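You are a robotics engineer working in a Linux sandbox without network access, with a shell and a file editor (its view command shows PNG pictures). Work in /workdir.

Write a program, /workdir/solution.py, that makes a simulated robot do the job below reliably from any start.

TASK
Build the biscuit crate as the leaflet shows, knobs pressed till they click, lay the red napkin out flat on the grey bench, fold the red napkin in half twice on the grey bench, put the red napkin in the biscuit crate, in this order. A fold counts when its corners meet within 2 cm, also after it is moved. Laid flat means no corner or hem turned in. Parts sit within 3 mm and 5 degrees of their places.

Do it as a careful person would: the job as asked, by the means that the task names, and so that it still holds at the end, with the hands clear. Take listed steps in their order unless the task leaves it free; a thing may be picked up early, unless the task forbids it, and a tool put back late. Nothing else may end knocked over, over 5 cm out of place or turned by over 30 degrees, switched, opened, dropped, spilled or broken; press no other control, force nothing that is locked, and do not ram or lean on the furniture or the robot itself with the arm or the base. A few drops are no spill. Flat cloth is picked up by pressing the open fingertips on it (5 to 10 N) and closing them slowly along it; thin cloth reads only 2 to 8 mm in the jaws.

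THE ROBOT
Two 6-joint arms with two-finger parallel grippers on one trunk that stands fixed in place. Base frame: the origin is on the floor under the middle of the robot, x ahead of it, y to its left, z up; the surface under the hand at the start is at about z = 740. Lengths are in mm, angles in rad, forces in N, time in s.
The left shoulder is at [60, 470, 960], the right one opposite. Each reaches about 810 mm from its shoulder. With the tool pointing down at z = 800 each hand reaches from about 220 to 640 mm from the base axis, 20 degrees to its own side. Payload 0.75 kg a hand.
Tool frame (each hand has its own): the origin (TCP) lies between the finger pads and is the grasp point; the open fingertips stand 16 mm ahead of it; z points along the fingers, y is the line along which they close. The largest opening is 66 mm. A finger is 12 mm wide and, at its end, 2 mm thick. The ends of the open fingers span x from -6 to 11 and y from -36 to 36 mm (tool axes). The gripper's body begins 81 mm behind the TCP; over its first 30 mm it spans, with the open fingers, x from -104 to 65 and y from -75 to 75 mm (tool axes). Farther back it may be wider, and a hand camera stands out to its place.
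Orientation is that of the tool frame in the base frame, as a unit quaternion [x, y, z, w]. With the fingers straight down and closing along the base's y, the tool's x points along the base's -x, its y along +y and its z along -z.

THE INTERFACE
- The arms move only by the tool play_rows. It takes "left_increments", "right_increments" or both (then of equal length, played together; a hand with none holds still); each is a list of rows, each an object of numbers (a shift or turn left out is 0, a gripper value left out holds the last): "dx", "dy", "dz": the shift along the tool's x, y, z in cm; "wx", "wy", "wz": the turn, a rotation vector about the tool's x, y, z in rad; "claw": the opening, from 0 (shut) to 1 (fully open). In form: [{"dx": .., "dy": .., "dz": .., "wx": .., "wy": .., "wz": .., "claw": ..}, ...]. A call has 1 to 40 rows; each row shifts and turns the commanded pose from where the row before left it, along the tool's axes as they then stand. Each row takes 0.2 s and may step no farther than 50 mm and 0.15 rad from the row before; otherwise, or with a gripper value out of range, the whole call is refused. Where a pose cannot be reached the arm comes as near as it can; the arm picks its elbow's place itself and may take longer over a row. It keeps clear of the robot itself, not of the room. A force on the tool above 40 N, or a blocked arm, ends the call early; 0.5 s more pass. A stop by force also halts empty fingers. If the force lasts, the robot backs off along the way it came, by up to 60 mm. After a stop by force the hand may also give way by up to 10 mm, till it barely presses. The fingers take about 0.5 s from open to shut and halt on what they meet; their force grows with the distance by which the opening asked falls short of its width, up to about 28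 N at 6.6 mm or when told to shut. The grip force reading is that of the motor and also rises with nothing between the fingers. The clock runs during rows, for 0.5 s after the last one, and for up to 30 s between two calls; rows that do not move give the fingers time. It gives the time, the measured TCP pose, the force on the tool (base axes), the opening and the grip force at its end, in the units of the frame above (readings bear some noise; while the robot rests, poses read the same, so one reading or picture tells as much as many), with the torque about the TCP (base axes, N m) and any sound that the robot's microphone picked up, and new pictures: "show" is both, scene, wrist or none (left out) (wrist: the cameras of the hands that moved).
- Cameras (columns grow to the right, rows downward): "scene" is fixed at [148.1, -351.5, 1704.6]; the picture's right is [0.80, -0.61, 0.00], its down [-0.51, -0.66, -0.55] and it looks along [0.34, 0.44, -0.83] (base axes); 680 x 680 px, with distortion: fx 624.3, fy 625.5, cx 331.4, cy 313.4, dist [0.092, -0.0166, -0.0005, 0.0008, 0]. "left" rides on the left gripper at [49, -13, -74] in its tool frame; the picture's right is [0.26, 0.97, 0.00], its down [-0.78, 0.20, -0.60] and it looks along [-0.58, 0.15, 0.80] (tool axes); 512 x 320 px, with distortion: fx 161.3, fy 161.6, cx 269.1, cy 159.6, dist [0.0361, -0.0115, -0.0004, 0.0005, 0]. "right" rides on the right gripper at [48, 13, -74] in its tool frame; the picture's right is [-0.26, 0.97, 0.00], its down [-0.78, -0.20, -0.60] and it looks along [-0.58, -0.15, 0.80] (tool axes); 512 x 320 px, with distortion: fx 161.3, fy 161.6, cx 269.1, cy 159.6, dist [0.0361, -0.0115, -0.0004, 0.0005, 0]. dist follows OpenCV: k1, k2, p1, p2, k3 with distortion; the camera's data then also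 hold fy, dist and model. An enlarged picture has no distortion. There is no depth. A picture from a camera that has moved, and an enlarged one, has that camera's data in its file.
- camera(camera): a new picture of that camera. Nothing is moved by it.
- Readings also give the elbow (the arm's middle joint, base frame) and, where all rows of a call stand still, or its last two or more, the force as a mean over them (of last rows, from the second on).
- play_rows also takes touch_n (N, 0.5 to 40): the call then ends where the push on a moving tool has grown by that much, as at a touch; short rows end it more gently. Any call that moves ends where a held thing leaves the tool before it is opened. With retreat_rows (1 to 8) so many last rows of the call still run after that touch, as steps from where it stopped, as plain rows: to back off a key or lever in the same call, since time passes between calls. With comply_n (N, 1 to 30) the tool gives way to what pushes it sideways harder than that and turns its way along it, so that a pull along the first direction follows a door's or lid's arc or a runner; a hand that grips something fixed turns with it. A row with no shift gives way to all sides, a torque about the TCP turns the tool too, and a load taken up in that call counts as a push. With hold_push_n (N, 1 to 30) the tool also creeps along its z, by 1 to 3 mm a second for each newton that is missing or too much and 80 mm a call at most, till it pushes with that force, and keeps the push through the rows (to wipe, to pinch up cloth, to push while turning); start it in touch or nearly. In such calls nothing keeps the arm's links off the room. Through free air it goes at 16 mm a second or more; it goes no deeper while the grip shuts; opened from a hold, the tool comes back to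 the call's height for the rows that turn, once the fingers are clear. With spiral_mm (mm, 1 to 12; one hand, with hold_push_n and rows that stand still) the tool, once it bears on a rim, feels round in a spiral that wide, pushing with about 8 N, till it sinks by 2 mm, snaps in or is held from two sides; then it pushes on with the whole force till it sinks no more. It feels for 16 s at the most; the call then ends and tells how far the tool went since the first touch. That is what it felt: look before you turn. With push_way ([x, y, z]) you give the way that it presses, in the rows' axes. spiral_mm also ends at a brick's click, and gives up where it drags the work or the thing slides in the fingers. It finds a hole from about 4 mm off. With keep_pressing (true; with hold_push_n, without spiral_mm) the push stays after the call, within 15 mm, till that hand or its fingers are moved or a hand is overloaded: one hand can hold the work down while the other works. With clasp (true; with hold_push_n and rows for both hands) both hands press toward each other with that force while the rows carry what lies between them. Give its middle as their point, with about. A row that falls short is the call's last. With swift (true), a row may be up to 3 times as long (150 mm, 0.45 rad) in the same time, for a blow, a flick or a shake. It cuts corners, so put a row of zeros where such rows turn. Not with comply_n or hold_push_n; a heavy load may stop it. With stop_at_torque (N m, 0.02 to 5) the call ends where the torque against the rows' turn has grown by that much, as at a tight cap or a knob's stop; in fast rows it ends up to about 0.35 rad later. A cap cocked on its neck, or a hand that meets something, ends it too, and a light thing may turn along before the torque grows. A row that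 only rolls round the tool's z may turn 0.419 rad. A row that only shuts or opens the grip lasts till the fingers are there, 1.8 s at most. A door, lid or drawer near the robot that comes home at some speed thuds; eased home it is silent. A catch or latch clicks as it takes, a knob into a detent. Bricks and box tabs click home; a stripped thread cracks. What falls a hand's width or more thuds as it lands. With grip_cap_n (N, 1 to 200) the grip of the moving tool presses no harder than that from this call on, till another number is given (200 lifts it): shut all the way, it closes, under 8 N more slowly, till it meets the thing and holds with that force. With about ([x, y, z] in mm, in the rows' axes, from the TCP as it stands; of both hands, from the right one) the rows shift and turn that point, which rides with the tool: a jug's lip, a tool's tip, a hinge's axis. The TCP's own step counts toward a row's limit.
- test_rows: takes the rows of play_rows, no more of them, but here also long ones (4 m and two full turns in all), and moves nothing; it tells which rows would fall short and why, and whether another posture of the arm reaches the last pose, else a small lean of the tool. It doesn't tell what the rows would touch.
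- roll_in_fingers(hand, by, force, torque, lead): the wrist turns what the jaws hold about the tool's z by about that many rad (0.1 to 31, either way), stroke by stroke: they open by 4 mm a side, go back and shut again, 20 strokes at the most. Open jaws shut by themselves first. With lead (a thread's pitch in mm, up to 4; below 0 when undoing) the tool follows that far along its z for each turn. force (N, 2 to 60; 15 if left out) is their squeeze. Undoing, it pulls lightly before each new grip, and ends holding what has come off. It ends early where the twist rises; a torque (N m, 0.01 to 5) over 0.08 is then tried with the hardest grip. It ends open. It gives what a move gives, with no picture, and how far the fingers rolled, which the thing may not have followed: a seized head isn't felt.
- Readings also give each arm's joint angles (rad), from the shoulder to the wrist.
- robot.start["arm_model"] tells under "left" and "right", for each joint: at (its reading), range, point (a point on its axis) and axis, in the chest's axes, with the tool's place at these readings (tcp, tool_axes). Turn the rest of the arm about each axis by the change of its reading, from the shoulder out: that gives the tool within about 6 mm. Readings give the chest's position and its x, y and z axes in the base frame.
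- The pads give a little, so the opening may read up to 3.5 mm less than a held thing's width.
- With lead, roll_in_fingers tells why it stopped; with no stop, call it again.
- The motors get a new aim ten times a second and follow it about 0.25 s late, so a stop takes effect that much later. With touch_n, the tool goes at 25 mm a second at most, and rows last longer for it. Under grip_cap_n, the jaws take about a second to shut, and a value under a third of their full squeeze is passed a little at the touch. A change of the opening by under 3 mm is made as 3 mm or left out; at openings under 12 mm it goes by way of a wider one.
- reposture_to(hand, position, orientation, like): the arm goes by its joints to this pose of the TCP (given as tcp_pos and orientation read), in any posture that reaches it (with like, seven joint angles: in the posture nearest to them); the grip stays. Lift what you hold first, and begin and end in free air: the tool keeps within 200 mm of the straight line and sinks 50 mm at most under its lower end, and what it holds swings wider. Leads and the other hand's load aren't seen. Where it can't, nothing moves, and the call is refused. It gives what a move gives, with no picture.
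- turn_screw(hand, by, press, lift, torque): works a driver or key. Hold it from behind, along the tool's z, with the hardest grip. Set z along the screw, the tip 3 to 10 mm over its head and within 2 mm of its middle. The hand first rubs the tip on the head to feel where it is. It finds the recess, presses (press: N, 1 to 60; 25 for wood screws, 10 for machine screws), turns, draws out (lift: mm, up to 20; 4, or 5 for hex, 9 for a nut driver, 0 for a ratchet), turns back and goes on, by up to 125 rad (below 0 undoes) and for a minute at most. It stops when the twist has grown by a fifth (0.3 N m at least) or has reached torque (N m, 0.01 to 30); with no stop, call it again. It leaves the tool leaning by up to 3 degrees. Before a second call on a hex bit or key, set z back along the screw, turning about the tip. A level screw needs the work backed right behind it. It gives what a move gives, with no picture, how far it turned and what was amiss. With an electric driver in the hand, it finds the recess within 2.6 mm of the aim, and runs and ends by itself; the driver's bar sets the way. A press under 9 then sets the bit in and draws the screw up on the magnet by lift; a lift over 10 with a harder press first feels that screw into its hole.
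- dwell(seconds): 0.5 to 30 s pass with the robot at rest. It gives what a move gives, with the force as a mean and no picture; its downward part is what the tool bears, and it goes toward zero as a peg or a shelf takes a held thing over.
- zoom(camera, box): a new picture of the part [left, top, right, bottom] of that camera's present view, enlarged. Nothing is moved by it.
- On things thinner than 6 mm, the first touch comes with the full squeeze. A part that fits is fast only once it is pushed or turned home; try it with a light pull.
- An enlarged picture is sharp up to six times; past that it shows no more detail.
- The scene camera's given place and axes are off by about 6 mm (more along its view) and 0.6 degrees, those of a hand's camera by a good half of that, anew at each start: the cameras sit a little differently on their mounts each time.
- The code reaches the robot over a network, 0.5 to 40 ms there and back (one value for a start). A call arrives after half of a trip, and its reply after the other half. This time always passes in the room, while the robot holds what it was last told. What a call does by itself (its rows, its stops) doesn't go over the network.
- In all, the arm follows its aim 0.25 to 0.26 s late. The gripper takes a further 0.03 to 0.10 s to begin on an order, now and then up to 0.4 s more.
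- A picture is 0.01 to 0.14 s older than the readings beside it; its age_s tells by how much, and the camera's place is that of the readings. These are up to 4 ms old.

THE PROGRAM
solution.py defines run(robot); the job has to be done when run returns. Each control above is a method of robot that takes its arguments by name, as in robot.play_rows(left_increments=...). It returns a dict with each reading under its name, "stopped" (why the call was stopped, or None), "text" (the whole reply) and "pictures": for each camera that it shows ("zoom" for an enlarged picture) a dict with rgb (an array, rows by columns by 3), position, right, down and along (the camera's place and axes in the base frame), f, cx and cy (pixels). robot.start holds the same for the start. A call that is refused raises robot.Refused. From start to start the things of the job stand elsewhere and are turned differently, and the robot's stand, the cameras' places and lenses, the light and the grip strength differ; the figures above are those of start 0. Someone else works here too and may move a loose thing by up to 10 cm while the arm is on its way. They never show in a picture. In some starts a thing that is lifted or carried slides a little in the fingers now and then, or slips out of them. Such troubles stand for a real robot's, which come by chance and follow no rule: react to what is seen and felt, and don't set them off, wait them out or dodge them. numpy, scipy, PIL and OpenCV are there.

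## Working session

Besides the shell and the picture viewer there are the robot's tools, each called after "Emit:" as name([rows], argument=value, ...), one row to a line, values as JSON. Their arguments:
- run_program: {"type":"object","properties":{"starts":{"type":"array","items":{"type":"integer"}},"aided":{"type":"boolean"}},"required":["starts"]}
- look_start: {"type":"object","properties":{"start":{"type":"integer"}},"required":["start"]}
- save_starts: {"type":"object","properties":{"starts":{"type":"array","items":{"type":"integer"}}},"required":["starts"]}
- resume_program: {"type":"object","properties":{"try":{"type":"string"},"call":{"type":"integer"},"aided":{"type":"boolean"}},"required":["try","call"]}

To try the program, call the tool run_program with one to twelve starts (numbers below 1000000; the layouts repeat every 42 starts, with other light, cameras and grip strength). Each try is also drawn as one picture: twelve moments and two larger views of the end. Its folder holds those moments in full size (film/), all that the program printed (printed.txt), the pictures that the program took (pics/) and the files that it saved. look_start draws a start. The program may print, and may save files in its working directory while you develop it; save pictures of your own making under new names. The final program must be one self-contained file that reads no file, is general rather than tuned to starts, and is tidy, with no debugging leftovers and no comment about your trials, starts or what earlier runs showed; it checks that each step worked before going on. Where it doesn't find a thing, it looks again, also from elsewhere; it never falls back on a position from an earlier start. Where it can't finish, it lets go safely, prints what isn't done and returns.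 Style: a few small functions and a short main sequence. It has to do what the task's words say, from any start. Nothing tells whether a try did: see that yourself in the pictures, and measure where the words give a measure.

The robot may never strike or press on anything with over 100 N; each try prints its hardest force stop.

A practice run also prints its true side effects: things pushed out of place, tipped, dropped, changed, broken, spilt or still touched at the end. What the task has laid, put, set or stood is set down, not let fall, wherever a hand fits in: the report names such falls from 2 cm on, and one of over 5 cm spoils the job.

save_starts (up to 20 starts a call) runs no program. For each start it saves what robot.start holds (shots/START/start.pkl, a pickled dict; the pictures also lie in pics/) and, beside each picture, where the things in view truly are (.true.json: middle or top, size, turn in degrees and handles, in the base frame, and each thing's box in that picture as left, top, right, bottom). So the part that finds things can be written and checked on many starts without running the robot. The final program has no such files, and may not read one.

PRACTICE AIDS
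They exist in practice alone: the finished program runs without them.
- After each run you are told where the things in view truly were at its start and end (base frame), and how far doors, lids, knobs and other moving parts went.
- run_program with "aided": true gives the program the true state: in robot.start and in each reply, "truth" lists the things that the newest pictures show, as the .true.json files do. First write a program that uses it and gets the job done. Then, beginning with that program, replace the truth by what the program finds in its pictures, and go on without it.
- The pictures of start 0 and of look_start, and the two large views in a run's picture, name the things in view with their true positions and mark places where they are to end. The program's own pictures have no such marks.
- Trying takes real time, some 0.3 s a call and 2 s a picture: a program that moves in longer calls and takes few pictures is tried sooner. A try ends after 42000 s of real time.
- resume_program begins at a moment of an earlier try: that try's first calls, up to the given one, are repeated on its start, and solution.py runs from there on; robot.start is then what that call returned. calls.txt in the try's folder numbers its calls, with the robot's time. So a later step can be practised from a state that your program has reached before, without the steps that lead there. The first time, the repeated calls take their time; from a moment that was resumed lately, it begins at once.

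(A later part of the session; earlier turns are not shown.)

```bash
cd /workdir; cat lib/l_napkin.py lib/n_flat.py lib/dev.py; diff lib_v14/o_fold.py lib/o_fold.py; cat exp/w3.py exp/d_f2.py; cat mk.sh lr.sh
```

```text
# ---------------------------------------------------------------- seeing the napkin

SIDE, CHECK, STRIPE = 327.0, 38.5, 12.0  # the napkin's side, and the pitch and width of its pale stripes
DOT = 1.5                                # mm to a pixel of the map
MAP = np.stack(np.meshgrid(np.arange(190, 730, DOT), np.arange(-700, 380, DOT), [BENCH + 1]), -1)[:, :, 0]


def weave(u, v):
    """The dye at a point, measured from the napkin's white corner: 0 is white or off the napkin, 1 is red."""
    inside = (np.minimum(u, v) > 0) & (np.maximum(u, v) < SIDE)
    return np.float32(inside * (0.5 * (u % CHECK > STRIPE) + 0.5 * (v % CHECK > STRIPE)))


def disc(radius):
    return cv2.getStructuringElement(cv2.MORPH_ELLIPSE, (2 * int(radius / DOT) + 1,) * 2)


def sample(chart, points):
    """The values of a map at a sheet of points."""
    return cv2.remap(np.float32(chart), np.float32((points[..., :2] - MAP[0, 0, :2]) / DOT), None, cv2.INTER_LINEAR)


def patch(T, half):
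    """A square sheet of points round the origin of T, one for each pixel."""
    span = np.arange(-int(half / DOT), int(half / DOT) + 1) * DOT
    return apply(T, np.stack(np.meshgrid(span, span, [0]), -1)[:, :, 0])


def unlike(dye, free, pattern, weights):
    """For each place of a pattern on a map, how much they differ where the view is free, and how much of the view is free."""
    over = lambda chart, kernel: cv2.filter2D(np.float32(chart), -1, np.float32(kernel), borderType=cv2.BORDER_CONSTANT)
    seen = np.maximum(over(free, weights), 1e-3)
    squares = over(free * dye ** 2, weights) - 2 * over(free * dye, weights * pattern) + over(free, weights * pattern ** 2)
    return np.sqrt(np.maximum(squares, 0) / seen), seen / weights.sum()


class Look:
    """The bench as it would look from straight above: its dye, where the view is free, and where the napkin is."""

    def __init__(self, things, picture, eye, floor=0.0, forearm=()):
        at = np.float32(picture.project(MAP + floor * Z, eye) - 0.5)
        flat = lambda image: cv2.remap(np.float32(image), at, None, cv2.INTER_LINEAR)
        hidden = (paint(things, lambda p: picture.project(p, eye), eye, tuple(picture.size)) >= 0) | (picture.likeness("robot") > 0.5)
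        for point in forearm:
            radius = 26 * picture.f / max(apply(inv(eye), point)[2], 50)
            hidden |= cv2.circle(np.zeros(hidden.shape, np.uint8), picture.project(point, eye).astype(int).tolist(), int(radius), 1, -1) > 0
        self.free = flat(~ndimage.binary_dilation(ndimage.binary_opening(hidden, iterations=2), iterations=3)) > 0.99
        self.dye = flat(picture.likeness("pink") + picture.likeness("red")) * self.free / 2
        cloth = (self.dye > 0.25) & (cv2.dilate(np.uint8(self.dye > 0.75), disc(14)) > 0)
        labels = ndimage.label(cv2.morphologyEx(np.uint8(cloth), cv2.MORPH_CLOSE, disc(9)))[0]
        self.mask = ndimage.binary_fill_holes(labels == 1 + np.argmax(np.bincount(labels.ravel(), minlength=2)[1:]))
        self.points = MAP[self.mask]
        self.area = len(self.points) * DOT ** 2
        self.whole = self.area > 0.1 * SIDE ** 2 and np.sum(cv2.dilate(np.uint8(self.mask), disc(6)) & ~self.free) < 0.004 * len(self.points)
        self.picture, self.eye = picture, eye #D

    def outline(self):
        pixels = max(cv2.findContours(np.uint8(self.mask), cv2.RETR_EXTERNAL, cv2.CHAIN_APPROX_NONE)[0], key=len)[:, 0]
        return ndimage.gaussian_filter1d(MAP[pixels[:, 1], pixels[:, 0]], 2, axis=0, mode="wrap")

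    def rim(self):
        """Places all round the outline, each with the heading into the cloth and how well the stripes run with the outline there."""
        outline, places = self.outline(), []
        for point, way in list(zip(outline, np.roll(outline, -14, axis=0) - np.roll(outline, 14, axis=0)))[::8]:
            inward = max(heading(way) + 90, heading(way) - 90, key=lambda h: sample(self.mask, patch(frame(point + 9 * level(h)), 6)).sum())
            dye = sample(self.dye, patch(frame(point + 27 * level(inward), turn(Z, inward)), 26))
            places.append((point, inward, (dye.mean(0).var() + dye.mean(1).var()) / (dye.var() + 1e-3)))
        return places

    def corners(self):
        """The napkin's own corners that lie open on the bench, the clearest first: how unlike the pattern each is,
        and its pose (x and y along its hems)."""
        window = tuple(slice(s.start, s.stop, 2) for s in ndimage.find_objects(cv2.dilate(np.uint8(self.mask), disc(45)))[0])
        trials = []
        for number, angle in itertools.product(range(4), range(0, 360, 4)):
            local = patch(frame(R=turn(Z, -angle)), 58)
            depth = local[..., :2].min(-1)
            weights = (depth > -13) * ramp(np.linalg.norm(local, axis=-1), 58, 30)
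            uv = (local - [SIDE / 2, SIDE / 2, 0]) @ turn(Z, 90 * number).T + SIDE / 2
            pattern = cv2.GaussianBlur(weave(uv[..., 0], uv[..., 1]), (0, 0), 1.2)
            differs, seen = unlike(self.dye[window], self.free[window], pattern[::2, ::2], weights[::2, ::2])
            trials.append(np.where(seen > 0.85, differs, 1))
        least, which = np.min(trials, axis=0), np.argmin(trials, axis=0)
        best = (least < 0.2) & (least == ndimage.minimum_filter(least, int(30 / DOT)))
        found = [(float(d), frame(p, turn(Z, 4 * (k % 90)))) for d, p, k in zip(least[best], MAP[window][best], which[best])]
        return sorted(found, key=lambda corner: corner[0])

    def squares(self, least=0.55):
        """The middles of the red squares, of which at least so much is to be seen."""
        _, _, stats, middles = cv2.connectedComponentsWithStats(np.uint8(self.mask & (self.dye > 0.75)), connectivity=4)
        share = stats[:, 4] * (DOT / (CHECK - STRIPE)) ** 2
        return MAP[0, 0, :2] + DOT * middles[(share > least) & (share < 1.45)]

    def edge(self, point, inward):
        """Where the napkin begins along a line through a point; None if it does not begin near there."""
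        steps = np.arange(-36, 37.0)
        line_up = apply(frame(point, turn(Z, inward)), np.stack(np.meshgrid(steps, np.arange(-13, 14), [0]), -1)[:, :, 0])
        cloth = (2 * (sample(self.dye, line_up).mean(0) > 0.2) - 1) * (sample(self.free, line_up).mean(0) > 0.5)
        at = np.argmin(np.cumsum(cloth))
        if 8 <= at < len(steps) - 9 and cloth[at - 8:at].mean() < -0.5 < 0.5 < cloth[at + 1:at + 9].mean():
            return point + (steps[at] + 0.5) * level(inward)

    def box(self):
        """The four corners of the napkin as it lies: near right, far right, far left, near left."""
        points = np.c_[cv2.boxPoints(cv2.minAreaRect(np.float32(self.points[:, :2]))), [BENCH + 1] * 4]
        return self.trued(points[[np.argmax(points @ level(wrap(heading(points[1] - points[0]), 90) + a)) for a in (-135, -45, 45, 135)]])

    def trued(self, points):
        """Four rough corners, each moved on to the edges next to it where these are to be seen."""
        corners = points.copy()
        for i, side in itertools.product(range(4), (-1, 1)):
            along, across = (unit(points[(i + k) % 4] - points[i]) for k in (side, -side))
            found = self.edge(points[i] + 30 * along + 8 * across, heading(across))
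            corners[i] += 0 if found is None else (found - points[i]) @ across * across
        return corners


def grid_of(places):
    """Numbers the middles of red squares by row and column, from 0. Also gives the grid's two steps."""
    steps = (places[:, None] - places).reshape(-1, 2) @ [1, 1j]
    axes = turn(Z, np.degrees(np.angle((steps[np.abs(np.abs(steps) - CHECK) < 5] ** 4).sum())) / 4)[:2, :2]
    checks = places @ axes / CHECK
    numbers = np.round(checks - np.angle(np.exp(2j * np.pi * checks).sum(0)) / (2 * np.pi))
    return numbers - numbers.min(0), CHECK * axes.T


def lies_flat(look):
    """Whether all the napkin's squares are to be seen, in rows of their full length, with no corner or hem missing round them."""
    places = look.squares()
    log('   squares', len(places), 'area', look.area / SIDE ** 2)
    if len(places) != 64:
        return False
    numbers, steps = grid_of(places)
    if np.any(numbers.max(0) != 7) or len(np.unique(numbers, axis=0)) < 64:
        return False
    rows, bends = places[np.lexsort(numbers.T)].reshape(8, 8, 2), places - numbers @ steps
    shortest = np.linalg.norm([rows[0] - rows[-1], rows[:, 0] - rows[:, -1]], axis=-1).min()

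    def spread(checks):
        weights = np.exp(-2.5 * np.linalg.norm(checks[..., None, :] - numbers, axis=-1))
        return checks @ steps + weights @ bends / weights.sum(-1, keepdims=True)

    uv = np.stack(np.meshgrid(*[np.arange(-9, SIDE + 9, DOT)] * 2, indexing="ij"), -1)
    pattern, checks = weave(uv[..., 0], uv[..., 1]), (uv - (CHECK + STRIPE) / 2) / CHECK
    sheets = [sample(look.dye, spread(np.where(flips, 7 - checks, checks))) for flips in itertools.product((0, 1), repeat=2)]
    dye = min(sheets, key=lambda sheet: np.abs(sheet - pattern).mean())
    missing = cv2.distanceTransform(np.uint8((dye < 0.15) & (cv2.blur(pattern, (3, 3)) > 0.2)), cv2.DIST_L2, 5).max() * DOT
    log('   flat: ripple', float(np.ptp(bends, axis=0).max()), 'missing', float(missing), 'short', float(7 * CHECK - shortest))
    return missing < 4.4 and shortest > 7 * CHECK - 7


def look_with(cell, arm, middle, half, floor=0.0):
    """A look at a square of the bench with a hand's camera, or with the scene camera."""
    picture, eye = cell.views([np.r_[middle[:2], BENCH] + block([-half, half], [-half, half], [0])], [arm] if arm else [], not arm)[0]
    things = [thing for thing in cell.things if thing is not cell.base or not floor]
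    look = Look(things, picture, eye.T, floor, () if arm else cell.right.bones(cell.right.joints)[1])
    draw_look(look, middle, half)
    return look


def look_over(cell, arm, spot, half=190, floor=0.0):
    """A look from above with a free hand."""
    target = np.r_[spot[:2], BENCH]
    poses = [aimed(arm, target, 140 + half, heading(arm.shoulder - target), elevation) for elevation in (88 if floor else 75, 65, 55, 45)]
    arm.swing(next((T for T in poses if arm.posture(T) is not None), poses[-1]))
    arm.grip(OPENING, 1)
    return look_with(cell, arm, target, half, floor)


def find_napkin(cell, near=(455, 0), half=360):
    """Looks for the napkin with the scene camera, and with the hands' cameras where that does not show all of it."""
    cell.room_over = relief(cell.things)
    clear_view(cell, near)
    looks = [look_with(cell, None, near, half)]
    for spot in ((480, -250), (620, -400), (470, 80)):
        park(*cell.arms)
        if looks[-1].whole:
            return looks[-1]
        spot = looks[-1].points.mean(0) if looks[-1].area > 0.04 * SIDE ** 2 else spot
        looks.append(look_over(cell, cell.left if spot[1] > -120 else cell.right, spot, 260))
    park(*cell.arms)
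    look = max(looks, key=lambda look: look.area)
    if look.area < 0.1 * SIDE ** 2:
        raise Failed("the napkin is not to be seen")
    return look


# ---------------------------------------------------------------- laying the napkin flat

MIDDLE = np.array([450, 0, BENCH + 1])   # where the napkin is laid out and folded
SPAN = SIDE - 2 * DEPTH + 2              # how far apart the hands are when they hold the two ends of a hem


def by_corner(T):
    """The places on a corner's two hems where it can be taken, each with the heading into the cloth."""
    return [(apply(T, (DEPTH - 1) * hem), heading(T[:3, :3] @ inward)) for hem, inward in ((X, Y), (Y, X))]


def hardship(cell, arm, hem, inners=(1, -1)):
    return footing(cell, arm, hem[0] + (DEPTH / 2 - 7) * level(hem[1]), hem[1], DEPTH + 16, inners)[0]


def take_best(cell, offers, depth=DEPTH):
    """Of offers (cost, arm, place on the napkin's edge), takes the one that is easiest. Gives the arm, or None."""
    offers = sorted(((cost + cell.chance.uniform(0, 0.7) + 5 * sum(np.linalg.norm(hem[0] - spot) < 25 for spot in cell.missed), arm, hem)
                     for cost, arm, hem in offers), key=lambda offer: offer[0])
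    rated = [(cost + hardship(cell, arm, hem), arm, hem) for cost, arm, hem in offers[:24]]
    cost, arm, hem = min(rated, key=lambda offer: offer[0], default=(np.inf, None, None))
    log('take best', cost, arm and arm.side, hem)
    if cost < 9:
        taken = scoop(cell, {arm: hem}, depth) and got_hold(arm)
        cell.missed = [] if taken else cell.missed[-3:] + [hem[0]]
        return arm if taken else None


def corner_offers(corners, arms):
    return [(50 * max(differs - 0.13, 0), arm, hem) for differs, T in corners for hem in by_corner(T) for arm in arms]


def rim_offers(look, arms, away_from):
    """Places on the napkin's outline: the cheapest are those on a hem, far from a given point."""
    rim = look.rim()
    far = np.array([np.linalg.norm(point - away_from) for point, _, _ in rim])
    return [(4.5 - 2 * hemlike + (far.max() - d) / 30, arm, (point, inward)) for (point, inward, hemlike), d in zip(rim, far) for arm in arms]


def side_offers(look, tail, arm):
    """Places on the outline of the trailed napkin, about a third of a hem's length from its end."""
    for point, inward, hemlike in look.rim():
        far = np.linalg.norm(point - tail)
        if 80 < far < 150:
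            yield abs(far - 112) / 25 + 4 * (1 - hemlike), arm, (point, inward)


def trail(arm, start, end, twist=0.0):
    """Lifts the napkin till it hangs free from one hand, and lowers it on a slope from one place to another,
    so that its lowest corner lies open behind."""
    start, end, now = np.r_[start, BENCH], np.r_[end, BENCH], stance_of(arm)
    x, y, facing = min(now[0], 590), now[1], now[5] + 90 * arm.inner
    stops = [x, max(y, -400), BENCH + 200], [x, max(y, -380), BENCH + 445], [x, max(y, min(start[1], -190)), BENCH + 445]
    stances = [holding(arm, stop, facing) for stop in stops]
    arm.inner, inward = -side_of(arm), heading(start - end) + twist
    glide({arm: stances + [holding(arm, start + 445 * Z, inward)]}, 22, 5)
    nap(arm.robot, 'hung')
    glide({arm: [holding(arm, start + k * (end - start) + up * Z, inward) for k, up in ((0.25, 385), (0.6, 270), (1, 120))]})


def put_aside(cell):
    """Sees to it that the napkin is out of the crate's way, at the far right of the bench."""
    for _ in range(8):
        look = find_napkin(cell, (480, -270))
        nap(cell.robot, 'aside')
        log('in lane', np.sum(look.points[:, 0] < 535) * DOT ** 2, look.area)
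        if np.sum(look.points[:, 0] < 535) * DOT ** 2 < 300:
            return
        arm = take_best(cell, corner_offers(look.corners(), [cell.right]) + rim_offers(look, [cell.right], look.points.mean(0)))
        if arm:
            trail(arm, (632, -215), (640, -410))
            let_go(arm)
    raise Failed("the napkin is in the crate's way")


def abreast(cell):
    """How each hand's inner finger has to point for the hands to stand side by side without twisting what they hold."""
    turned = wrap(90 - heading(stance_of(cell.left) - stance_of(cell.right)))
< truncated lines 268-388 >
...  look, near = find_napkin(cell, near), MIDDLE
        nap(cell.robot, 'round')
        if lies_flat(look) and in_place(look.box()):
            return
        cell.layings = (cell.layings + 1) % 6 if look.area > 0.62 * SIDE ** 2 else 0
        (lay_anew if cell.layings else open_up)(cell, look)
    raise Failed("the napkin is not laid flat")


import time, pickle, os
np.set_printoptions(precision=1, suppress=True, linewidth=200)
LOG = open('log.txt', 'w')
CLOCK = [0.0, 0]; SEEN = {}
def log(*a):
    print('%4.0f #%d' % tuple(CLOCK), *['%.2f' % x if isinstance(x, float) else x for x in a], file=LOG); LOG.flush()
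class Spy:
    def __init__(s, robot): s.r = robot; s.start = robot.start; s.Refused = robot.Refused
    def __getattr__(s, n):
        f = getattr(s.r, n)
        def g(**k):
            CLOCK[1] += 1
            r = f(**k)
            if 'clock' in r: CLOCK[0] = r['clock']
            if P.get('jaws') and 'left_width' in r: log('      jaws', n, {a: b for a, b in k.items() if 'incr' not in a and n == 'play_rows'}, [np.round([row['claw'] * 66 for row in v if 'claw' in row][-2:], 1).tolist() for a, v in k.items() if 'incr' in a], r['left_width'], r['left_grasp_force'], '|', r['right_width'], r['right_grasp_force'])
            for name in {t['name'] for t in r.get('truth', [])}:
                for c in [np.array(t['centre']) for t in r['truth'] if t['name'] == name and 'centre' in t and 'napkin' not in name]:
                    old = SEEN.setdefault(name, [])
                    if all(np.linalg.norm(c - o) > 12 for o in old):
                        old.append(c)
                        if c[2] < 800 and CLOCK[1] > 8: log('   TRUTH', name, c)
            if r.get('stopped'): log('   STOP', n, r['stopped'][:150])
            for l in r.get('text', '').split('\n'):
                if 'out of reach' in l: log('   SHORT', l[:200])
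            for l in r.get('text', '').split('\n'):
                if 'sound' in l or 'hear' in l: log('   SOUND', l[:150])
            return r
        return g
def rep(a, tag=''):
    g = gap(a.goal, a.pose)
    log(tag, a.side[0], 'p', a.pose[:3, 3], 'err', g[:3], np.degrees(g[3:]), 'F', a.force, 'w', a.width)
def truths(robot, cam='scene'):
    return robot.camera(camera=cam).get('truth', [])
def truth(robot, name, cam='scene'):
    return [t for t in truths(robot, cam) if t['name'] == name]
def true_frame(t,z=740,dyaw=90):
    return frame([*t['centre'][:2],z],turn(Z,t['yaw']+dyaw))
def deg(g): return np.r_[g[:3], np.degrees(g[3:])]
def draw(name, views, things, others=()):
    ims=[]
    for pic, eye in views:
        im = pic.rgb.copy()
        for t in things:
            pts,px,n,free=visible_edges(t,list(things)+[o for o in others if o not in things],pic,eye.T,False)
            for p,f in zip(px,free):
                x,y=p.astype(int); im[y:y+2,x:x+2]=(0,255,255) if f else (0,0,255)
        k=400/im.shape[0]
        ims.append(cv2.resize(im,None,fx=k,fy=k,interpolation=cv2.INTER_AREA if k<1 else cv2.INTER_CUBIC))
    cv2.imwrite('v%04d_%s.jpg' % (CLOCK[1], name), np.hstack(ims)[..., ::-1])
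def checkpoint(cell, name):
    import copy
    r = cell.robot
    for o in (cell, cell.scene, *cell.arms, *[a.camera for a in cell.arms]): o.robot = None
    shapes = {id(globals()[n]): n for n in ('BASE', 'RAIL', 'RED', 'CREAM', 'GREEN', 'KNOB', 'RACK')}
    state = dict(call=CLOCK[1], scene_eye=cell.scene_eye, things=[(t.T, shapes[id(t.shape)], cell.built.get(t)) for t in cell.things],
                 arms=[{k: v for k, v in a.__dict__.items() if k not in ('camera', 'robot', 'holding')} for a in cell.arms], start=r.start)
    for o in (cell, cell.scene, *cell.arms, *[a.camera for a in cell.arms]): o.robot = r
    pickle.dump(state, open('%s%d.pkl' % (name, CLOCK[1]), 'wb')); log('CHECKPOINT', name)
def restore(robot, path, call=None):
    state = pickle.load(open(path, 'rb')); now = robot.start
    robot.start = state['start']; CLOCK[1] = call or state['call']
    cell = Cell(robot); cell.scene_eye = state['scene_eye']
    for a, d in zip(cell.arms, state['arms']): a.__dict__.update(d)
    if call:
        now = robot.dwell(seconds=0.5)
        for a in cell.arms:
            a.read(now); a.goal, a.q, a.aim, a.at, a.trim = a.pose, a.joints, a.told(a.joints), a.joints, np.zeros(6)
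    for T, n, place in state['things']:
        t = Guess(T, globals()[n]); cell.things.append(t)
        if place is not None: cell.built[t] = place
        if n == 'BASE': cell.base = t
        if n == 'RACK': cell.rack = t
    return cell
def draw_look(look, middle, half, name='look', marks=()):
    h = half * 1.15; n = 330 if half > 120 else 200
    xs = middle[0] + np.linspace(h, -h, n); ys = middle[1] + np.linspace(h, -h, n)
    P = np.stack(np.broadcast_arrays(xs[:, None], ys[None, :], 741.), -1)
    im = cv2.remap(look.picture.rgb, (look.picture.project(P, look.eye) - 0.5).astype(np.float32), None, cv2.INTER_LINEAR)
    px = lambda p: (int((middle[1] + h - p[1]) * (n - 1) / (2 * h)), int((middle[0] + h - p[0]) * (n - 1) / (2 * h)))
    for T in marks:
        if np.ndim(T) == 1: cv2.circle(im, px(T), 3, (0, 0, 255), 1)
        else:
            for d in (X, Y): cv2.line(im, px(T[:3, 3]), px(apply(T, 30 * d)), (0, 0, 255), 1)
    cv2.imwrite(('v%04d_%s.jpg' if half > 120 or PEEK[0] else 'h%04d_%s.jpg') % (CLOCK[1], name), im[..., ::-1])
    p = look.picture
    if not marks: pickle.dump(dict(rgb=p.rgb, f=p.f, centre=p.centre, eye=look.eye, white=p.white, middle=middle, half=half), open('v%04d_%s.pkl' % (CLOCK[1], name), 'wb'))
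def snap(arm, at, tag, half=55):
    pic = arm.camera.shoot(arm.camera.box_round(np.asarray(at) + block([-half, half], [-half, half], [0, 25]), arm.eye(arm.joints), 0))
    cv2.imwrite('p%04d_%s.jpg' % (CLOCK[1], tag), pic.rgb[..., ::-1])
ORACLE = [None]
def gaps(robot, tag, layers=0, cam='scene'):
    t = nap(robot, tag, cam); ORACLE[0] = None
    if t:
        C = np.array(t['own_corners'])
        g = [round(float(np.linalg.norm(C[i] - C[j]))) for i, j in ((0, 1), (0, 2), (0, 3), (1, 2), (1, 3), (2, 3))]
        log('      gaps', tag, g)
        if layers > 1 and P.get('oracle'): ORACLE[0] = (sorted(g)[1] if layers == 2 else max(g)) <= P['oracle']
def nap(robot, tag='', cam='scene'):
    if 'truth' not in robot.start: return
    r = robot.camera(camera=cam)
    if tag in ('hang2', 'end') or tag[:1] == '!': cv2.imwrite('v%04d_s_%s.jpg' % (CLOCK[1], tag), np.asarray(r['pictures'][cam]['rgb'])[..., ::-1])
    for t in r.get('truth', []):
        if 'napkin' in t['name']:
            log('   NAP', tag, np.array(t['own_corners']).astype(int).tolist(), t['lies_open'], t['top_z']); return t
PEEK = [False]; P = {}
def peek(arms, tag, half=40):
    if PEEK[0]:
        for a in arms: snap(a, stance_of(a)[:3] - 8 * Z, tag + a.side[0], half); rep(a, '    ' + tag)
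def next_params():
    import json
    todo = json.load(open('/workdir/tmp/params.json')); json.dump(todo[1:], open('/workdir/tmp/params.json', 'w'))
    P.update(todo[0]); log('PARAMS', todo[0])
def zoomed(cell, at, tag, half=200):
    pic = cell.scene.shoot(cell.scene.box_round(np.asarray(at) + block([-half, half], [-half, half], [0]), cell.scene_eye, 0))
    cv2.imwrite('p%04d_%s.jpg' % (CLOCK[1], tag), pic.rgb[..., ::-1])
5c5
< STRIP_AT = frame(MIDDLE + 15 * Y, turn(Z, -90))     # x points from the crease to the hems
---
> STRIP_AT = frame(MIDDLE - 15 * Y, turn(Z, 90))     # x points from the crease to the hems
30,32c30,32
< def pinch_middle(cell, corners, layers):
<     """Pinches up a ridge across the middle of the napkin, with a hand at each end of it."""
<     ends, opening = np.array([corners[2:].mean(0), corners[:2].mean(0)]), P.get('opening', 44)
---
> def pinch_middle(cell, corners):
>     """Pinches up a ridge across the middle of the flat napkin, with a hand at each end of it. False if the hands get no hold."""
>     ends, stances = np.array([corners[2:].mean(0), corners[:2].mean(0)]), {}
34,35d33
<     ends = ends + P.get('dx', 0) * X #D
<     inward, stances = heading(across) - 90, {}
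37,38c35,36
<         inner, leans = side_of(arm) * (3 - 2 * layers), -side_of(arm) * np.arange(0.2 * layers - 0.1, 0.65, 0.1)
<         _, stances[arm], arm.inner = footing(cell, arm, end - P.get('inset', 20) * side_of(arm) * across, inward, opening, [inner], leans)
---
>         side = side_of(arm)
>         _, stances[arm], arm.inner = footing(cell, arm, end - 20 * side * across, heading(across) - 90, 44, [side], -side * np.arange(0.1, 0.65, 0.1))
42c40
<     nip(stances, opening, 2 * layers)
---
>     nip(stances, 44, 2)
44d41
<     peek(stances, 'up')
48c45
< def lay_double(cell, layers):
---
> def lay_double(cell):
52c49
<     lean = lambda arm, k: tipped(side_of(arm) * Y, 0.2 * layers - 0.1) + tipped(-X, k * P.get('lean', 0.5 if layers == 1 else 0.12))
---
>     lean = lambda arm, k: tipped(side_of(arm) * Y, 0.1) + tipped(-X, 0.5 * k)
58,59d54
<     gaps(cell.robot, 'down')
<     peek(cell.arms, 'down')
65c60,76
< def fold_over(cell, corners):
---
> def fold_once(cell):
>     for _ in range(4):
>         if pinch_middle(cell, laid_corners(cell, 1)):
>             return lay_double(cell)
>     raise Failed("the napkin is not folded")
> 
> 
> def turn_strip(cell, corners):
>     """Turns the once folded napkin on the bench till one of its ends is toward the robot and its crease is on the right."""
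>     sides = corners - np.roll(corners, 1, axis=0)
>     start = frame(corners.mean(0), turn(Z, wrap(heading(max(sides, key=np.linalg.norm)) + 45, 180) + 45))
>     poses = [nudged(start, k * gap(start, STRIP_AT)) @ np.diag([1, 1 + 0.02 * k, 1, 1]) for k in np.linspace(0, 1, 10)]
>     slide({arm: [eased(arm, np.r_[apply(T, spot)[:2], BENCH + 3, tipped(side_of(arm) * Y, 0.28), yaw + heading(T[:, 0])]) for T in poses]
>            for arm, spot, yaw in ((cell.left, (-30, 120, 0), -45), (cell.right, (0, -110, 0), -90))})
> 
> 
> def turn_over(cell, corners):
86,95c97
< def turn_strip(cell, corners):
<     """Turns the once folded napkin on the bench till one of its ends is toward the robot and its hems are on the right."""
<     sides = corners - np.roll(corners, 1, axis=0)
<     start = frame(corners.mean(0), turn(Z, wrap(heading(max(sides, key=np.linalg.norm)) + 135, 180) - 45))
<     poses = [nudged(start, k * gap(start, STRIP_AT)) @ np.diag([1, 1 + 0.02 * k, 1, 1]) for k in np.linspace(0, 1, 10)]
<     slide({arm: [eased(arm, np.r_[apply(T, spot)[:2], BENCH + 3, tipped(side_of(arm) * Y, 0.28), yaw + heading(T[:, 0])]) for T in poses]
<            for arm, spot, yaw in ((cell.left, (0, 110, 0), 90), (cell.right, (-30, -120, 0), 45))})
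< 
< 
< def fold(cell, layers):
---
> def fold_again(cell):
97,98c99,100
<         corners = laid_corners(cell, layers)
<         if layers == 2 and not (in_place(corners) and np.linalg.norm(corners[3] - corners[0]) < 0.7 * SIDE):
---
>         corners = laid_corners(cell, 2)
>         if not (in_place(corners) and np.linalg.norm(corners[3] - corners[0]) < 0.7 * SIDE):
100,105c102,104
<         elif layers == 2 and not P.get('ridge'):
<             if fold_over(cell, corners):
<                 return
<         elif pinch_middle(cell, corners, layers):
<             return lay_double(cell, layers)
<     raise Failed("the napkin is not folded")
---
>         elif turn_over(cell, corners):
>             return
>     raise Failed("the napkin is not folded twice")
109c108
<     """Takes the folded napkin by the place where its four corners meet, having drawn it to where the hand can stand upright there."""
---
>     """Lifts the folded napkin by the corner where its creases meet, so that its four loose corners hang together."""
111,119c110
<     for _ in range(5 * (P.get('way') == 'B')):
<         corners = laid_corners(cell, 4)
<         crease = corners[[0, 3]].mean(0)
<         inward = heading(corners.mean(0) - crease)
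<         if scoop(cell, {arm: (crease, inward)}, 36, 4, {arm: -1}, {arm: [0]}):
<             gaps(cell.robot, 'scooped')
<             now = stance_of(arm)[:3]
<             return glide({arm: [holding(arm, now + along * level(inward) + up * Z, inward) for along, up in ((20, 50), (80, 130), (90, 290))]}, 12)
<     for _ in range(5):
---
>     for _ in range(4):
121,126c112,114
<         inward, by = heading(corners[3] - corners[1]), [490, -115, BENCH + 1] - corners[1]
<         if np.linalg.norm(by) > 50:
<             lead = max(corners, key=lambda corner: corner @ by)
<             first = holding(arm, lead + 42 * unit(corners.mean(0) - lead) + 3 * Z, heading(lead - arm.shoulder) + 90 * arm.inner)
<             slide({arm: [first, eased(arm, moved(first, by))]})
<         elif scoop(cell, {arm: (corners[1], inward)}, 54, 4, {arm: 1}, {arm: [0]}):
---
>         closed = corners[P.get('m', 0)]
>         inward = heading(corners.mean(0) - closed)
>         if scoop(cell, {arm: (closed, inward)}, P.get('mdepth', 40), 4) and got_hold(arm):
129c117
<             return glide({arm: [holding(arm, now + along * level(inward) + up * Z, inward) for along, up in ((25, 60), (110, 180), (120, 290))]}, 12)
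---
>             return glide({arm: [holding(arm, now + along * level(inward) + up * Z, inward) for along, up in ((20, 55), (90, 170), (90, 290))]}, 12)
138c126
<         diagonal = cell.base.T @ frame(FLOOR * Z, turn(Z, 0 if P.get('way') == 'B' else 135))
---
>         diagonal = cell.base.T @ frame(FLOOR * Z, turn(Z, 45))
142a131
>     peek([arm], 'hang', 130)
146,151c135,137
<     if P.get('way') == 'B':
<         glide(route((80, 240), (92, 165)), 10, 3)
<         glide(route((90, 135), (55, 112), (10, 78), (-30, 40), (-48, 15)), 8, 2)
<     else:
<         glide(route((70, 320), (100, 215)), 10, 3)
<         glide(route((100, 190), (62, 140), (15, 88), (-26, 44), (-44, 13)), 8, 2)
---
>     glide(route((70, 320), (100, 220)), 10, 3)
>     gaps(cell.robot, 'hang', cam='left')
>     glide(route((97, 190), (45, 150), (-15, 95), (-65, 42), (-88, 14)), 8, 2)
154c140
<     roll_out([arm], heading(cell.base.T[:, 0]) - (180 if P.get('way') == 'B' else 45), 20 if P.get('way') == 'B' else 28, 20 if P.get('way') == 'B' else 24, 180)
---
>     roll_out([arm], heading(cell.base.T[:, 0]) - 135, 4, 22, 180)


def run(robot):
    robot = Spy(robot); next_params()
    cell = restore(robot, '/workdir/runs/' + P['from'], P.get('call')); L, R = cell.arms
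    cell.room_over = relief(cell.things)
    try:
        exec(open("/workdir/exp/" + P["do"]).read(), {**globals(), **locals()})
    except Failed as e:
        log('FAILED', e); print('FAILED', e)
PEEK[0] = True
fold_again(cell); checkpoint(cell, 'twice')
put_in(cell); log('STOWED')
#!/bin/bash
# usage: mk.sh exp-file
cd /workdir; cat lib/[a-z]_*.py lib/dev.py "$@" > solution.py; python3 -c "import ast;ast.parse(open('solution.py').read())"
d=$(ls -dt runs/*/ | head -1); date -u; echo $d; grep -v "TRUTH${1:+\|$1}" $d/log.txt | sed 's/the held thing left the tool.*/left/' | cut -c1-200
```

```bash
cd /workdir; sed -n 78,207p lib/n_flat.py
```

```text
def abreast(cell):
    """How each hand's inner finger has to point for the hands to stand side by side without twisting what they hold."""
    turned = wrap(90 - heading(stance_of(cell.left) - stance_of(cell.right)))
    return {arm: np.clip(stance_of(arm)[5] + turned + 44 * side_of(arm), -146, 146) - 44 * side_of(arm) + 90 * arm.inner for arm in cell.arms}


def hands_apart(cell):
    return np.linalg.norm((stance_of(cell.left) - stance_of(cell.right))[:3])


def draw_out(cell, span, unsure=None):
    """Hangs the napkin from both hands in front of the bench, and draws it on to the bench over the edge, which wipes it open.
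    A hand that may have either hem of its corner is turned toward the other hand."""
    inwards = {arm: -75 * side_of(arm) if arm is unsure else inward for arm, inward in abreast(cell).items()}
    route = lambda *stops: {arm: [holding(arm, [x, side_of(arm) * span / 2, BENCH + up], inward) for x, up in stops] for arm, inward in inwards.items()}
    log('lay out', span, [round(wrap(v)) for v in inwards.values()])
    back_off(cell.arms, 130)
    glide(route((380, 345), (210, 345)), 24, 2)
    nap(cell.robot, 'hang2')
    glide(route((210, 150), (260, 80)), 18)
    glide(route((400, 45), (540, 34), (602, 24)))


def lay_out(cell, span=SPAN, unsure=None):
    draw_out(cell, span, unsure)
    roll_out(cell.arms, 0, 24, 32)


def by_the_tail(cell, other):
    """With the hem beside the opposite corner in the other hand, the napkin hangs with a neighbouring corner lowest.
    Drawn out, it shows that corner, and the other hand takes it. False if no corner lies open there."""
    log('span')
    draw_out(cell, min(hands_apart(cell) + 8, 300))
    nap(cell.robot, 'tri')
    let_go(other)
    for _ in range(2):
        look = look_over(cell, other, (400, 0))
        apex = look.points[np.argmin(look.points[:, 0])]
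        near = [(differs, T) for differs, T in look.corners() if T[0, 3] < min(apex[0] + 45, 450)]
        log('apex', apex, [(round(d, 2), T[:2, 3].round()) for d, T in near])
        if take_best(cell, corner_offers(near, [other]) + (rim_offers(look, [other], apex + 400 * X) if apex[0] < 410 else [])):
            return True
    return False


def next_corner(cell, holder):
    """With one corner in a hand, trails the napkin over the bench and gets a neighbouring corner into the other hand.
    Where the first hand turns out to hold no corner, the other takes over by the trailing end. Gives the hand that was first, or None."""
    for _ in range(7):
        other, side = cell.other(holder), side_of(holder)
        park(other)
        trail(holder, (320, -150 * side), (575, 205 * side), cell.chance.uniform(-40, 40))
        nap(cell.robot, 'kite')
        look, head = look_over(cell, other, (420, -20 * side), 210), stance_of(holder)[:3] * [1, 1, 0] + BENCH * Z
        if look.area < 0.1 * SIDE ** 2 or np.linalg.norm(look.points - head, axis=1).min() > 130:
            break
        tail = look.points[np.argmax((look.points - head) @ [-0.6, -0.8 * side, 0])]
        length, corners = np.linalg.norm(tail - head), [(c, np.linalg.norm(c[1][:3, 3] - head)) for c in look.corners()]
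        flanks = [c for c, far in corners if c[0] < 0.165 and 170 < far < min(length - 70, 275)]
        log('KITE', length, tail, [(round(c[0], 2), round(far)) for c, far in corners], 'flanks', len(flanks), 'hems', 1)
        if length <= 335:
            offers = corner_offers([c for c, far in corners if far > 170], [other]) + rim_offers(look, [other], head + 100 * Z)
            if not any(take_best(cell, offers) for _ in range(2)):
                break
            let_go(holder)
            holder = other
        elif take_best(cell, corner_offers(flanks, [other])) or take_best(cell, side_offers(look, tail, other)) and by_the_tail(cell, other):
            return holder
    let_go(holder)


def pluck_up(cell, look):
    """Pinches the napkin somewhere well inside its outline. Gives the arm, or None."""
    inside = MAP[cv2.erode(np.uint8(look.mask), disc(22)) > 0]
    spot = cell.chance.choice(inside if len(inside) else look.points)
    arm = cell.left if spot[1] > 0 else cell.right
    return arm if pluck(cell, arm, spot) and got_hold(arm) else None


def hem_hold(cell, arm, inner, look, corners, end, toward, inward):
    """Where a hand takes a hem by one end: next to a corner that lies open, or else well away from it.
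    Gives a cost, whether it is next to the corner, and the place."""
    outline = look.outline()
    ways = [(4.0, False, (outline[np.argmin(np.linalg.norm(outline - end - 80 * unit(toward - end), axis=1))], inward))]
    for differs, T in corners:
        if np.linalg.norm(T[:3, 3] - end) < 50 and abs(wrap(heading(T[:, 0]) - inward, 90)) < 25:
            ways += [(25 * max(differs - 0.12, 0) + abs(wrap(hold[1] - inward)) / 90, True, hold) for hold in by_corner(T)]
    return min(((cost + hardship(cell, arm, hold, [inner]), at_corner, hold) for cost, at_corner, hold in ways), key=lambda way: way[0])


def lay_anew(cell, look):
    """Takes a napkin that lies fairly open by its near or its far hem, and lays it out again."""
    box, corners, offers = look.box(), look.corners(), []
    for ends, inners in itertools.product((box[[3, 0]], box[[2, 1]]), ((-1, 1), (1, 1), (-1, -1))):
        inward = heading(box.mean(0) - ends.mean(0))
        costs, at_corners, holds = zip(*(hem_hold(cell, arm, inner, look, corners, *pair, inward)
                                         for arm, inner, pair in zip(cell.arms, inners, (ends, ends[::-1]))))
        if np.linalg.norm(holds[0][0] - holds[1][0]) > (218 if sum(inners) else 166):
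            offers.append((sum(costs) + cell.chance.uniform(0, 2), all(at_corners), holds, inners))
    cost, by_corners, holds, inners = min(offers, key=lambda offer: offer[0], default=(np.inf, False, None, None))
    log('take hem', cost, by_corners, holds, inners, [round(o[0], 1) for o in offers], [(round(d, 2), T[:2, 3].round()) for d, T in corners])
    if cost < 16 and scoop(cell, dict(zip(cell.arms, holds)), inners=dict(zip(cell.arms, inners))) and got_hold(*cell.arms):
        lay_out(cell, SPAN if by_corners else hands_apart(cell) + 6)


def open_up(cell, look):
    """Gets two neighbouring corners of a crumpled or folded napkin into the hands, and lays it out."""
    holder = take_best(cell, corner_offers(look.corners(), cell.arms) + rim_offers(look, cell.arms, look.points.mean(0)))
    holder = holder or pluck_up(cell, look)
    holder = holder and next_corner(cell, holder)
    if holder:
        lay_out(cell, unsure=holder)


def in_place(corners):
    """Whether the napkin lies about square to the robot, where both hands can take it by the middle."""
    return np.all(np.abs(corners.mean(0) - MIDDLE)[:2] < 40) and abs(heading(corners[1] - corners[0])) < 14


def lay_flat(cell):
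    """Works on the napkin, however it lies, till it is flat."""
    near = (520, -150)
    while cell.has_time():
        look, near = find_napkin(cell, near), MIDDLE
        nap(cell.robot, 'round')
        if lies_flat(look) and in_place(look.box()):
            return
        cell.layings = (cell.layings + 1) % 6 if look.area > 0.62 * SIDE ** 2 else 0
        (lay_anew if cell.layings else open_up)(cell, look)
    raise Failed("the napkin is not laid flat")
```

```bash
cd /workdir; cat runs/117_start13/log.txt | grep -v TRUTH | cut -c1-190; ls runs/117_start13; ls runs | tail -30
```

```text
   0 #0 PARAMS {'from': '101_start13/once725.pkl', 'call': 743, 'do': 'd_f2.py', 'oracle': 30, 'm': 3}
 980 #748    NAP laid2 [[619, -71, 742], [290, -78, 754], [283, -84, 741], [617, -69, 741]] 0.50 757.00
 980 #748       gaps laid2 [329, 336, 3, 16, 327, 334]
 980 #748 NEAT 2 [ 5.5  7.4 11.2 15.2] squares 33 regular 32 [ 4.6  4.8  5.1  5.1  5.9 11.8]
 980 #748   plan left 1.00 [284.8  66.8 743.5  -0.3  -0.   92.5] -1
 980 #748   plan right 0.59 [292.9 -49.9 743.5   0.3   0.  -87.5] 1
 986 #753   edges (array([276.8,  66.4, 741. ]), 2.4877092899788957) (array([285. , -50.3, 741. ]), 2.4877092899788957) [276.3  66.4 741. ] [286.5 -50.2 741. ]
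 986 #753   plan left 1.00 [284.3  66.7 743.5  -0.3  -0.   92.5] -1
 986 #753   plan right 0.59 [294.4 -49.8 743.5   0.3   0.  -87.5] 1
1001 #760   straddle [0.8 0.7 0.1 1.4] [ 2.   0.6 -0.1  1.5]
1003 #761    STOP play_rows stopped in row 8 (right hand): the held thing left the tool; the commanded pose is now the measured one
1005 #763     g l p [292.3  75.1 755.6] err [-9.  -0.6 -0.1] [ 0.1  0.7 -0.8] F [-4.2 -2.4 28.1] w 6.30
1005 #764     g r p [307.3 -57.1 756.7] err [-5.   0.2 -0.4] [-0.1  0.4  0.7] F [-2.5  4.2 22.9] w 6.60
1011 #765   clamp [(5.3, 18.5), (6.6, 15.5)]
1011 #765   JAM right 6.60
1019 #768    STOP play_rows stopped in row 5 (right hand): the held thing left the tool; the commanded pose is now the measured one
1020 #769   SCOOPED 30.00 [5.3, 6.9] [2.6, 2.6] [0.9, 0.1]
1020 #770     up l p [301.8  75.2 778.6] err [ 0.5 -0.5 -1.1] [-0.   0.   0.1] F [ 2.4 -4.5 -6.9] w 2.60
1020 #771     up r p [313.4 -60.  776.9] err [ 1.1 -2.6 -4.2] [-0.8  0.2 -0.1] F [-0.8 -2.1 -7.3] w 2.60
1028 #777    NAP laid2 [[611, -69, 742], [284, -78, 753], [285, -74, 741], [610, -67, 741]] 0.48 757.00
1028 #777       gaps laid2 [327, 326, 2, 13, 326, 325]
1028 #777 NEAT 2 [3.2 9.2 0.5 4.4] squares 32 regular 32 [3.  3.1 3.2 3.3 3.3 3.4]
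1028 #777   plan left 0.98 [288.7  69.1 743.5  -0.3  -0.   92.4] -1
1028 #777   plan right 0.59 [295.3 -45.4 743.5   0.3   0.  -87.6] 1
1035 #782   edges (array([280.7,  68.7, 741. ]), 2.432788185005845) (array([287.3, -45.7, 741. ]), 2.432788185005845) [279.2  68.6 741. ] [286.8 -45.8 741. ]
1035 #782   plan left 0.99 [287.2  69.  743.5  -0.3  -0.   92.4] -1
1035 #782   plan right 0.59 [294.8 -45.4 743.5   0.3   0.  -87.6] 1
1049 #789   straddle [ 1.   0.4 -0.   1.1] [ 1.9  0.9 -0.1  1.7]
1052 #791     g l p [295.8  77.2 755.5] err [-8.8 -0.8 -0.4] [ 0.4  0.6 -0.4] F [-5.1 -0.1 29.2] w 9.20
1052 #792     g r p [303.5 -52.1 756.5] err [-8.6  0.9 -0.2] [-0.5  0.3  0.8] F [-6.  -0.5 29.8] w 8.90
1054 #793    STOP play_rows stopped in row 1 (left hand): the held thing left the tool; the commanded pose is now the measured one
1054 #793    jaws stopped 2.30 [3.0, 6.6]
1056 #795   clamp [(2.6, 1.3), (6.3, 10.8)]
1059 #796    STOP play_rows stopped in row 7 (right hand): the held thing left the tool; the commanded pose is now the measured one
1060 #797   SCOOPED 30.00 [2.6, 6.3] [2.6, 2.0] [0.8, 2.3]
1060 #798     up l p [304.3  77.4 777.8] err [-0.3 -0.6 -2.1] [ 0.3  0.4 -0.1] F [ 0.1 -0.8 -6.4] w 2.60
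1060 #799     up r p [312.1 -55.  776.3] err [-0.1 -2.  -4.4] [-0.4  0.1  0.2] F [ 0.6  1.4 -6.9] w 2.00
1060 #800    NAP scooped [[605, -67, 742], [307, -69, 786], [274, -68, 754], [605, -65, 741]] 0.47 786.00
1060 #800       gaps scooped [301, 331, 2, 46, 301, 331]
1064 #802    NAP apex [[605, -66, 742], [443, -70, 873], [393, 30, 780], [605, -65, 741]] 0.32 873.00
1064 #802       gaps apex [208, 236, 1, 145, 209, 236]
1064 #803     apex l p [444.3  87.3 865.5] err [-2.4  0.2 -4.7] [ 0.2  0.5 -0.2] F [-10.6   8.5  -0.7] w 2.60
1064 #804     apex r p [445.9 -52.8 865.2] err [-4.  -2.6 -5. ] [-0.6  0.4  0.1] F [-11.4  -9.5   0. ] w 2.00
1070 #806    NAP down [[608, -68, 742], [573, -67, 773], [532, -44, 769], [608, -65, 741]] 0.25 775.00
1070 #806       gaps down [47, 84, 3, 47, 47, 84]
1070 #807     down l p [577.   96.6 765.1] err [-0.4  1.  -7.3] [ 0.4  0.5 -0.1] F [-3.   1.2  3.5] w 2.60
1070 #808     down r p [578.7 -47.9 766.9] err [-1.5 -0.2 -4.8] [-0.5  0.2 -0. ] F [-10.3  -5.3   5.4] w 2.00
1073 #811    NAP out [[607, -69, 742], [614, -66, 741], [609, -59, 748], [608, -66, 741]] 0.25 760.00
1073 #811       gaps out [8, 12, 3, 11, 6, 10]
1073 #811 CHECKPOINT twice
1078 #815    NAP laid4 [[607, -69, 742], [614, -66, 741], [609, -59, 748], [608, -66, 741]] 0.25 760.00
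1078 #815       gaps laid4 [8, 12, 3, 11, 6, 10]
1078 #815 NEAT 4 [-1.2 -0.1  7.8  9.8] squares 16 regular 16 [3.5 3.7 3.7 5.2 5.5 8.5]
1078 #815   plan right 4.19 [468.4 105.9 745.6   0.5  -0.5  41.1] -1
1082 #818   edges (array([459.8, 115.7, 741. ]), -48.91403494192582) [464.1 110.8 741. ]
1082 #818   plan right 4.13 [472.7 101.  745.6   0.5  -0.5  41.1] -1
1095 #824   straddle [ 3.1  1.7 -0.   2. ]
1098 #826     g r p [470.8  87.9 758.5] err [-9.7  7.5  0.1] [0.1 0.2 1. ] F [-7.3 -6.8 21.4] w 6.60
1099 #827   clamp [(2.6, 29.9)]
1102 #828   SCOOPED 40 [2.6] [4.0] [1.0]
1102 #829     up r p [480.1  77.4 777.8] err [-0.4 -3.  -4.6] [-0.5  0.3 -0.1] F [ 9.1 18.7 -1.7] w 4.00
1102 #830    NAP scooped [[604, -61, 742], [610, -59, 741], [607, -55, 748], [604, -58, 741]] 0.24 789.00
1102 #830       gaps scooped [6, 9, 3, 9, 6, 8]
1108 #832    NAP hang [[550, 3, 846], [564, 4, 857], [566, -10, 861], [532, 10, 848]] 0.08 1077.00
1108 #832       gaps hang [18, 25, 19, 15, 34, 42]
1108 #833     hang r p [ 540.     5.2 1065.6] err [-0.8 -2.1 -5.7] [-0.6  0.4 -0. ] F [ 0.9  1.6 -5.3] w 2.60
1117 #836 crate 0 0.62 [ 0.2 -0.   0.2]
1121 #838    NAP hang [[439, -394, 786], [461, -372, 789], [472, -373, 795], [436, -422, 802]] 0.09 993.00
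1121 #838       gaps hang [31, 40, 32, 13, 57, 61]
1130 #841    NAP laid [[430, -391, 751], [405, -376, 751], [431, -360, 751], [403, -427, 751]] 0.18 796.00
1130 #841       gaps laid [29, 31, 45, 31, 51, 73]
1130 #842     laid r p [ 311.9 -451.9  780.9] err [5.  0.2 2.9] [-0.  -0.8  0.2] F [2.4 1.4 6.7] w 2.60
1139 #848    NAP in [[430, -391, 751], [405, -374, 751], [430, -359, 751], [404, -427, 751]] 0.19 797.00
1139 #848       gaps in [30, 32, 44, 29, 53, 73]
1139 #848 NEAT 4 [-17.9  -5.5  -0.7  15.8] squares 12 regular 11 [ 5.1  5.2  7.2  7.9  8.7 11.4]
1139 #848 FAILED the napkin does not lie folded in the crate
calls.txt
film
film.png
log.txt
p0763_gl.jpg
p0764_gr.jpg
p0770_upl.jpg
p0771_upr.jpg
p0791_gl.jpg
p0792_gr.jpg
p0798_upl.jpg
p0799_upr.jpg
p0803_apexl.jpg
p0804_apexr.jpg
p0807_downl.jpg
p0808_downr.jpg
p0826_gr.jpg
p0829_upr.jpg
p0833_hangr.jpg
p0842_laidr.jpg
pics
printed.txt
solution.py
twice811.pkl
v0747_look.jpg
v0747_look.pkl
v0752_look.jpg
v0752_look.pkl
v0753_look.jpg
v0753_look.pkl
v0776_look.jpg
v0776_look.pkl
v0781_look.jpg
v0781_look.pkl
v0782_look.jpg
v0782_look.pkl
v0814_look.jpg
v0814_look.pkl
v0818_look.jpg
v0818_look.pkl
v0847_look.jpg
v0847_look.pkl
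099_start10
100_start10
101_start13
101_start16
101_start18
101_start2
101_start22
101_start26
101_start29
101_start34
101_start38
101_start4
101_start7
101_start9
102_start13
103_start13
104_start13
105_start13
106_start13
107_start13
108_start13
109_start13
110_start13
111_start13
112_start13
113_start13
114_start13
115_start13
116_start13
117_start13
```

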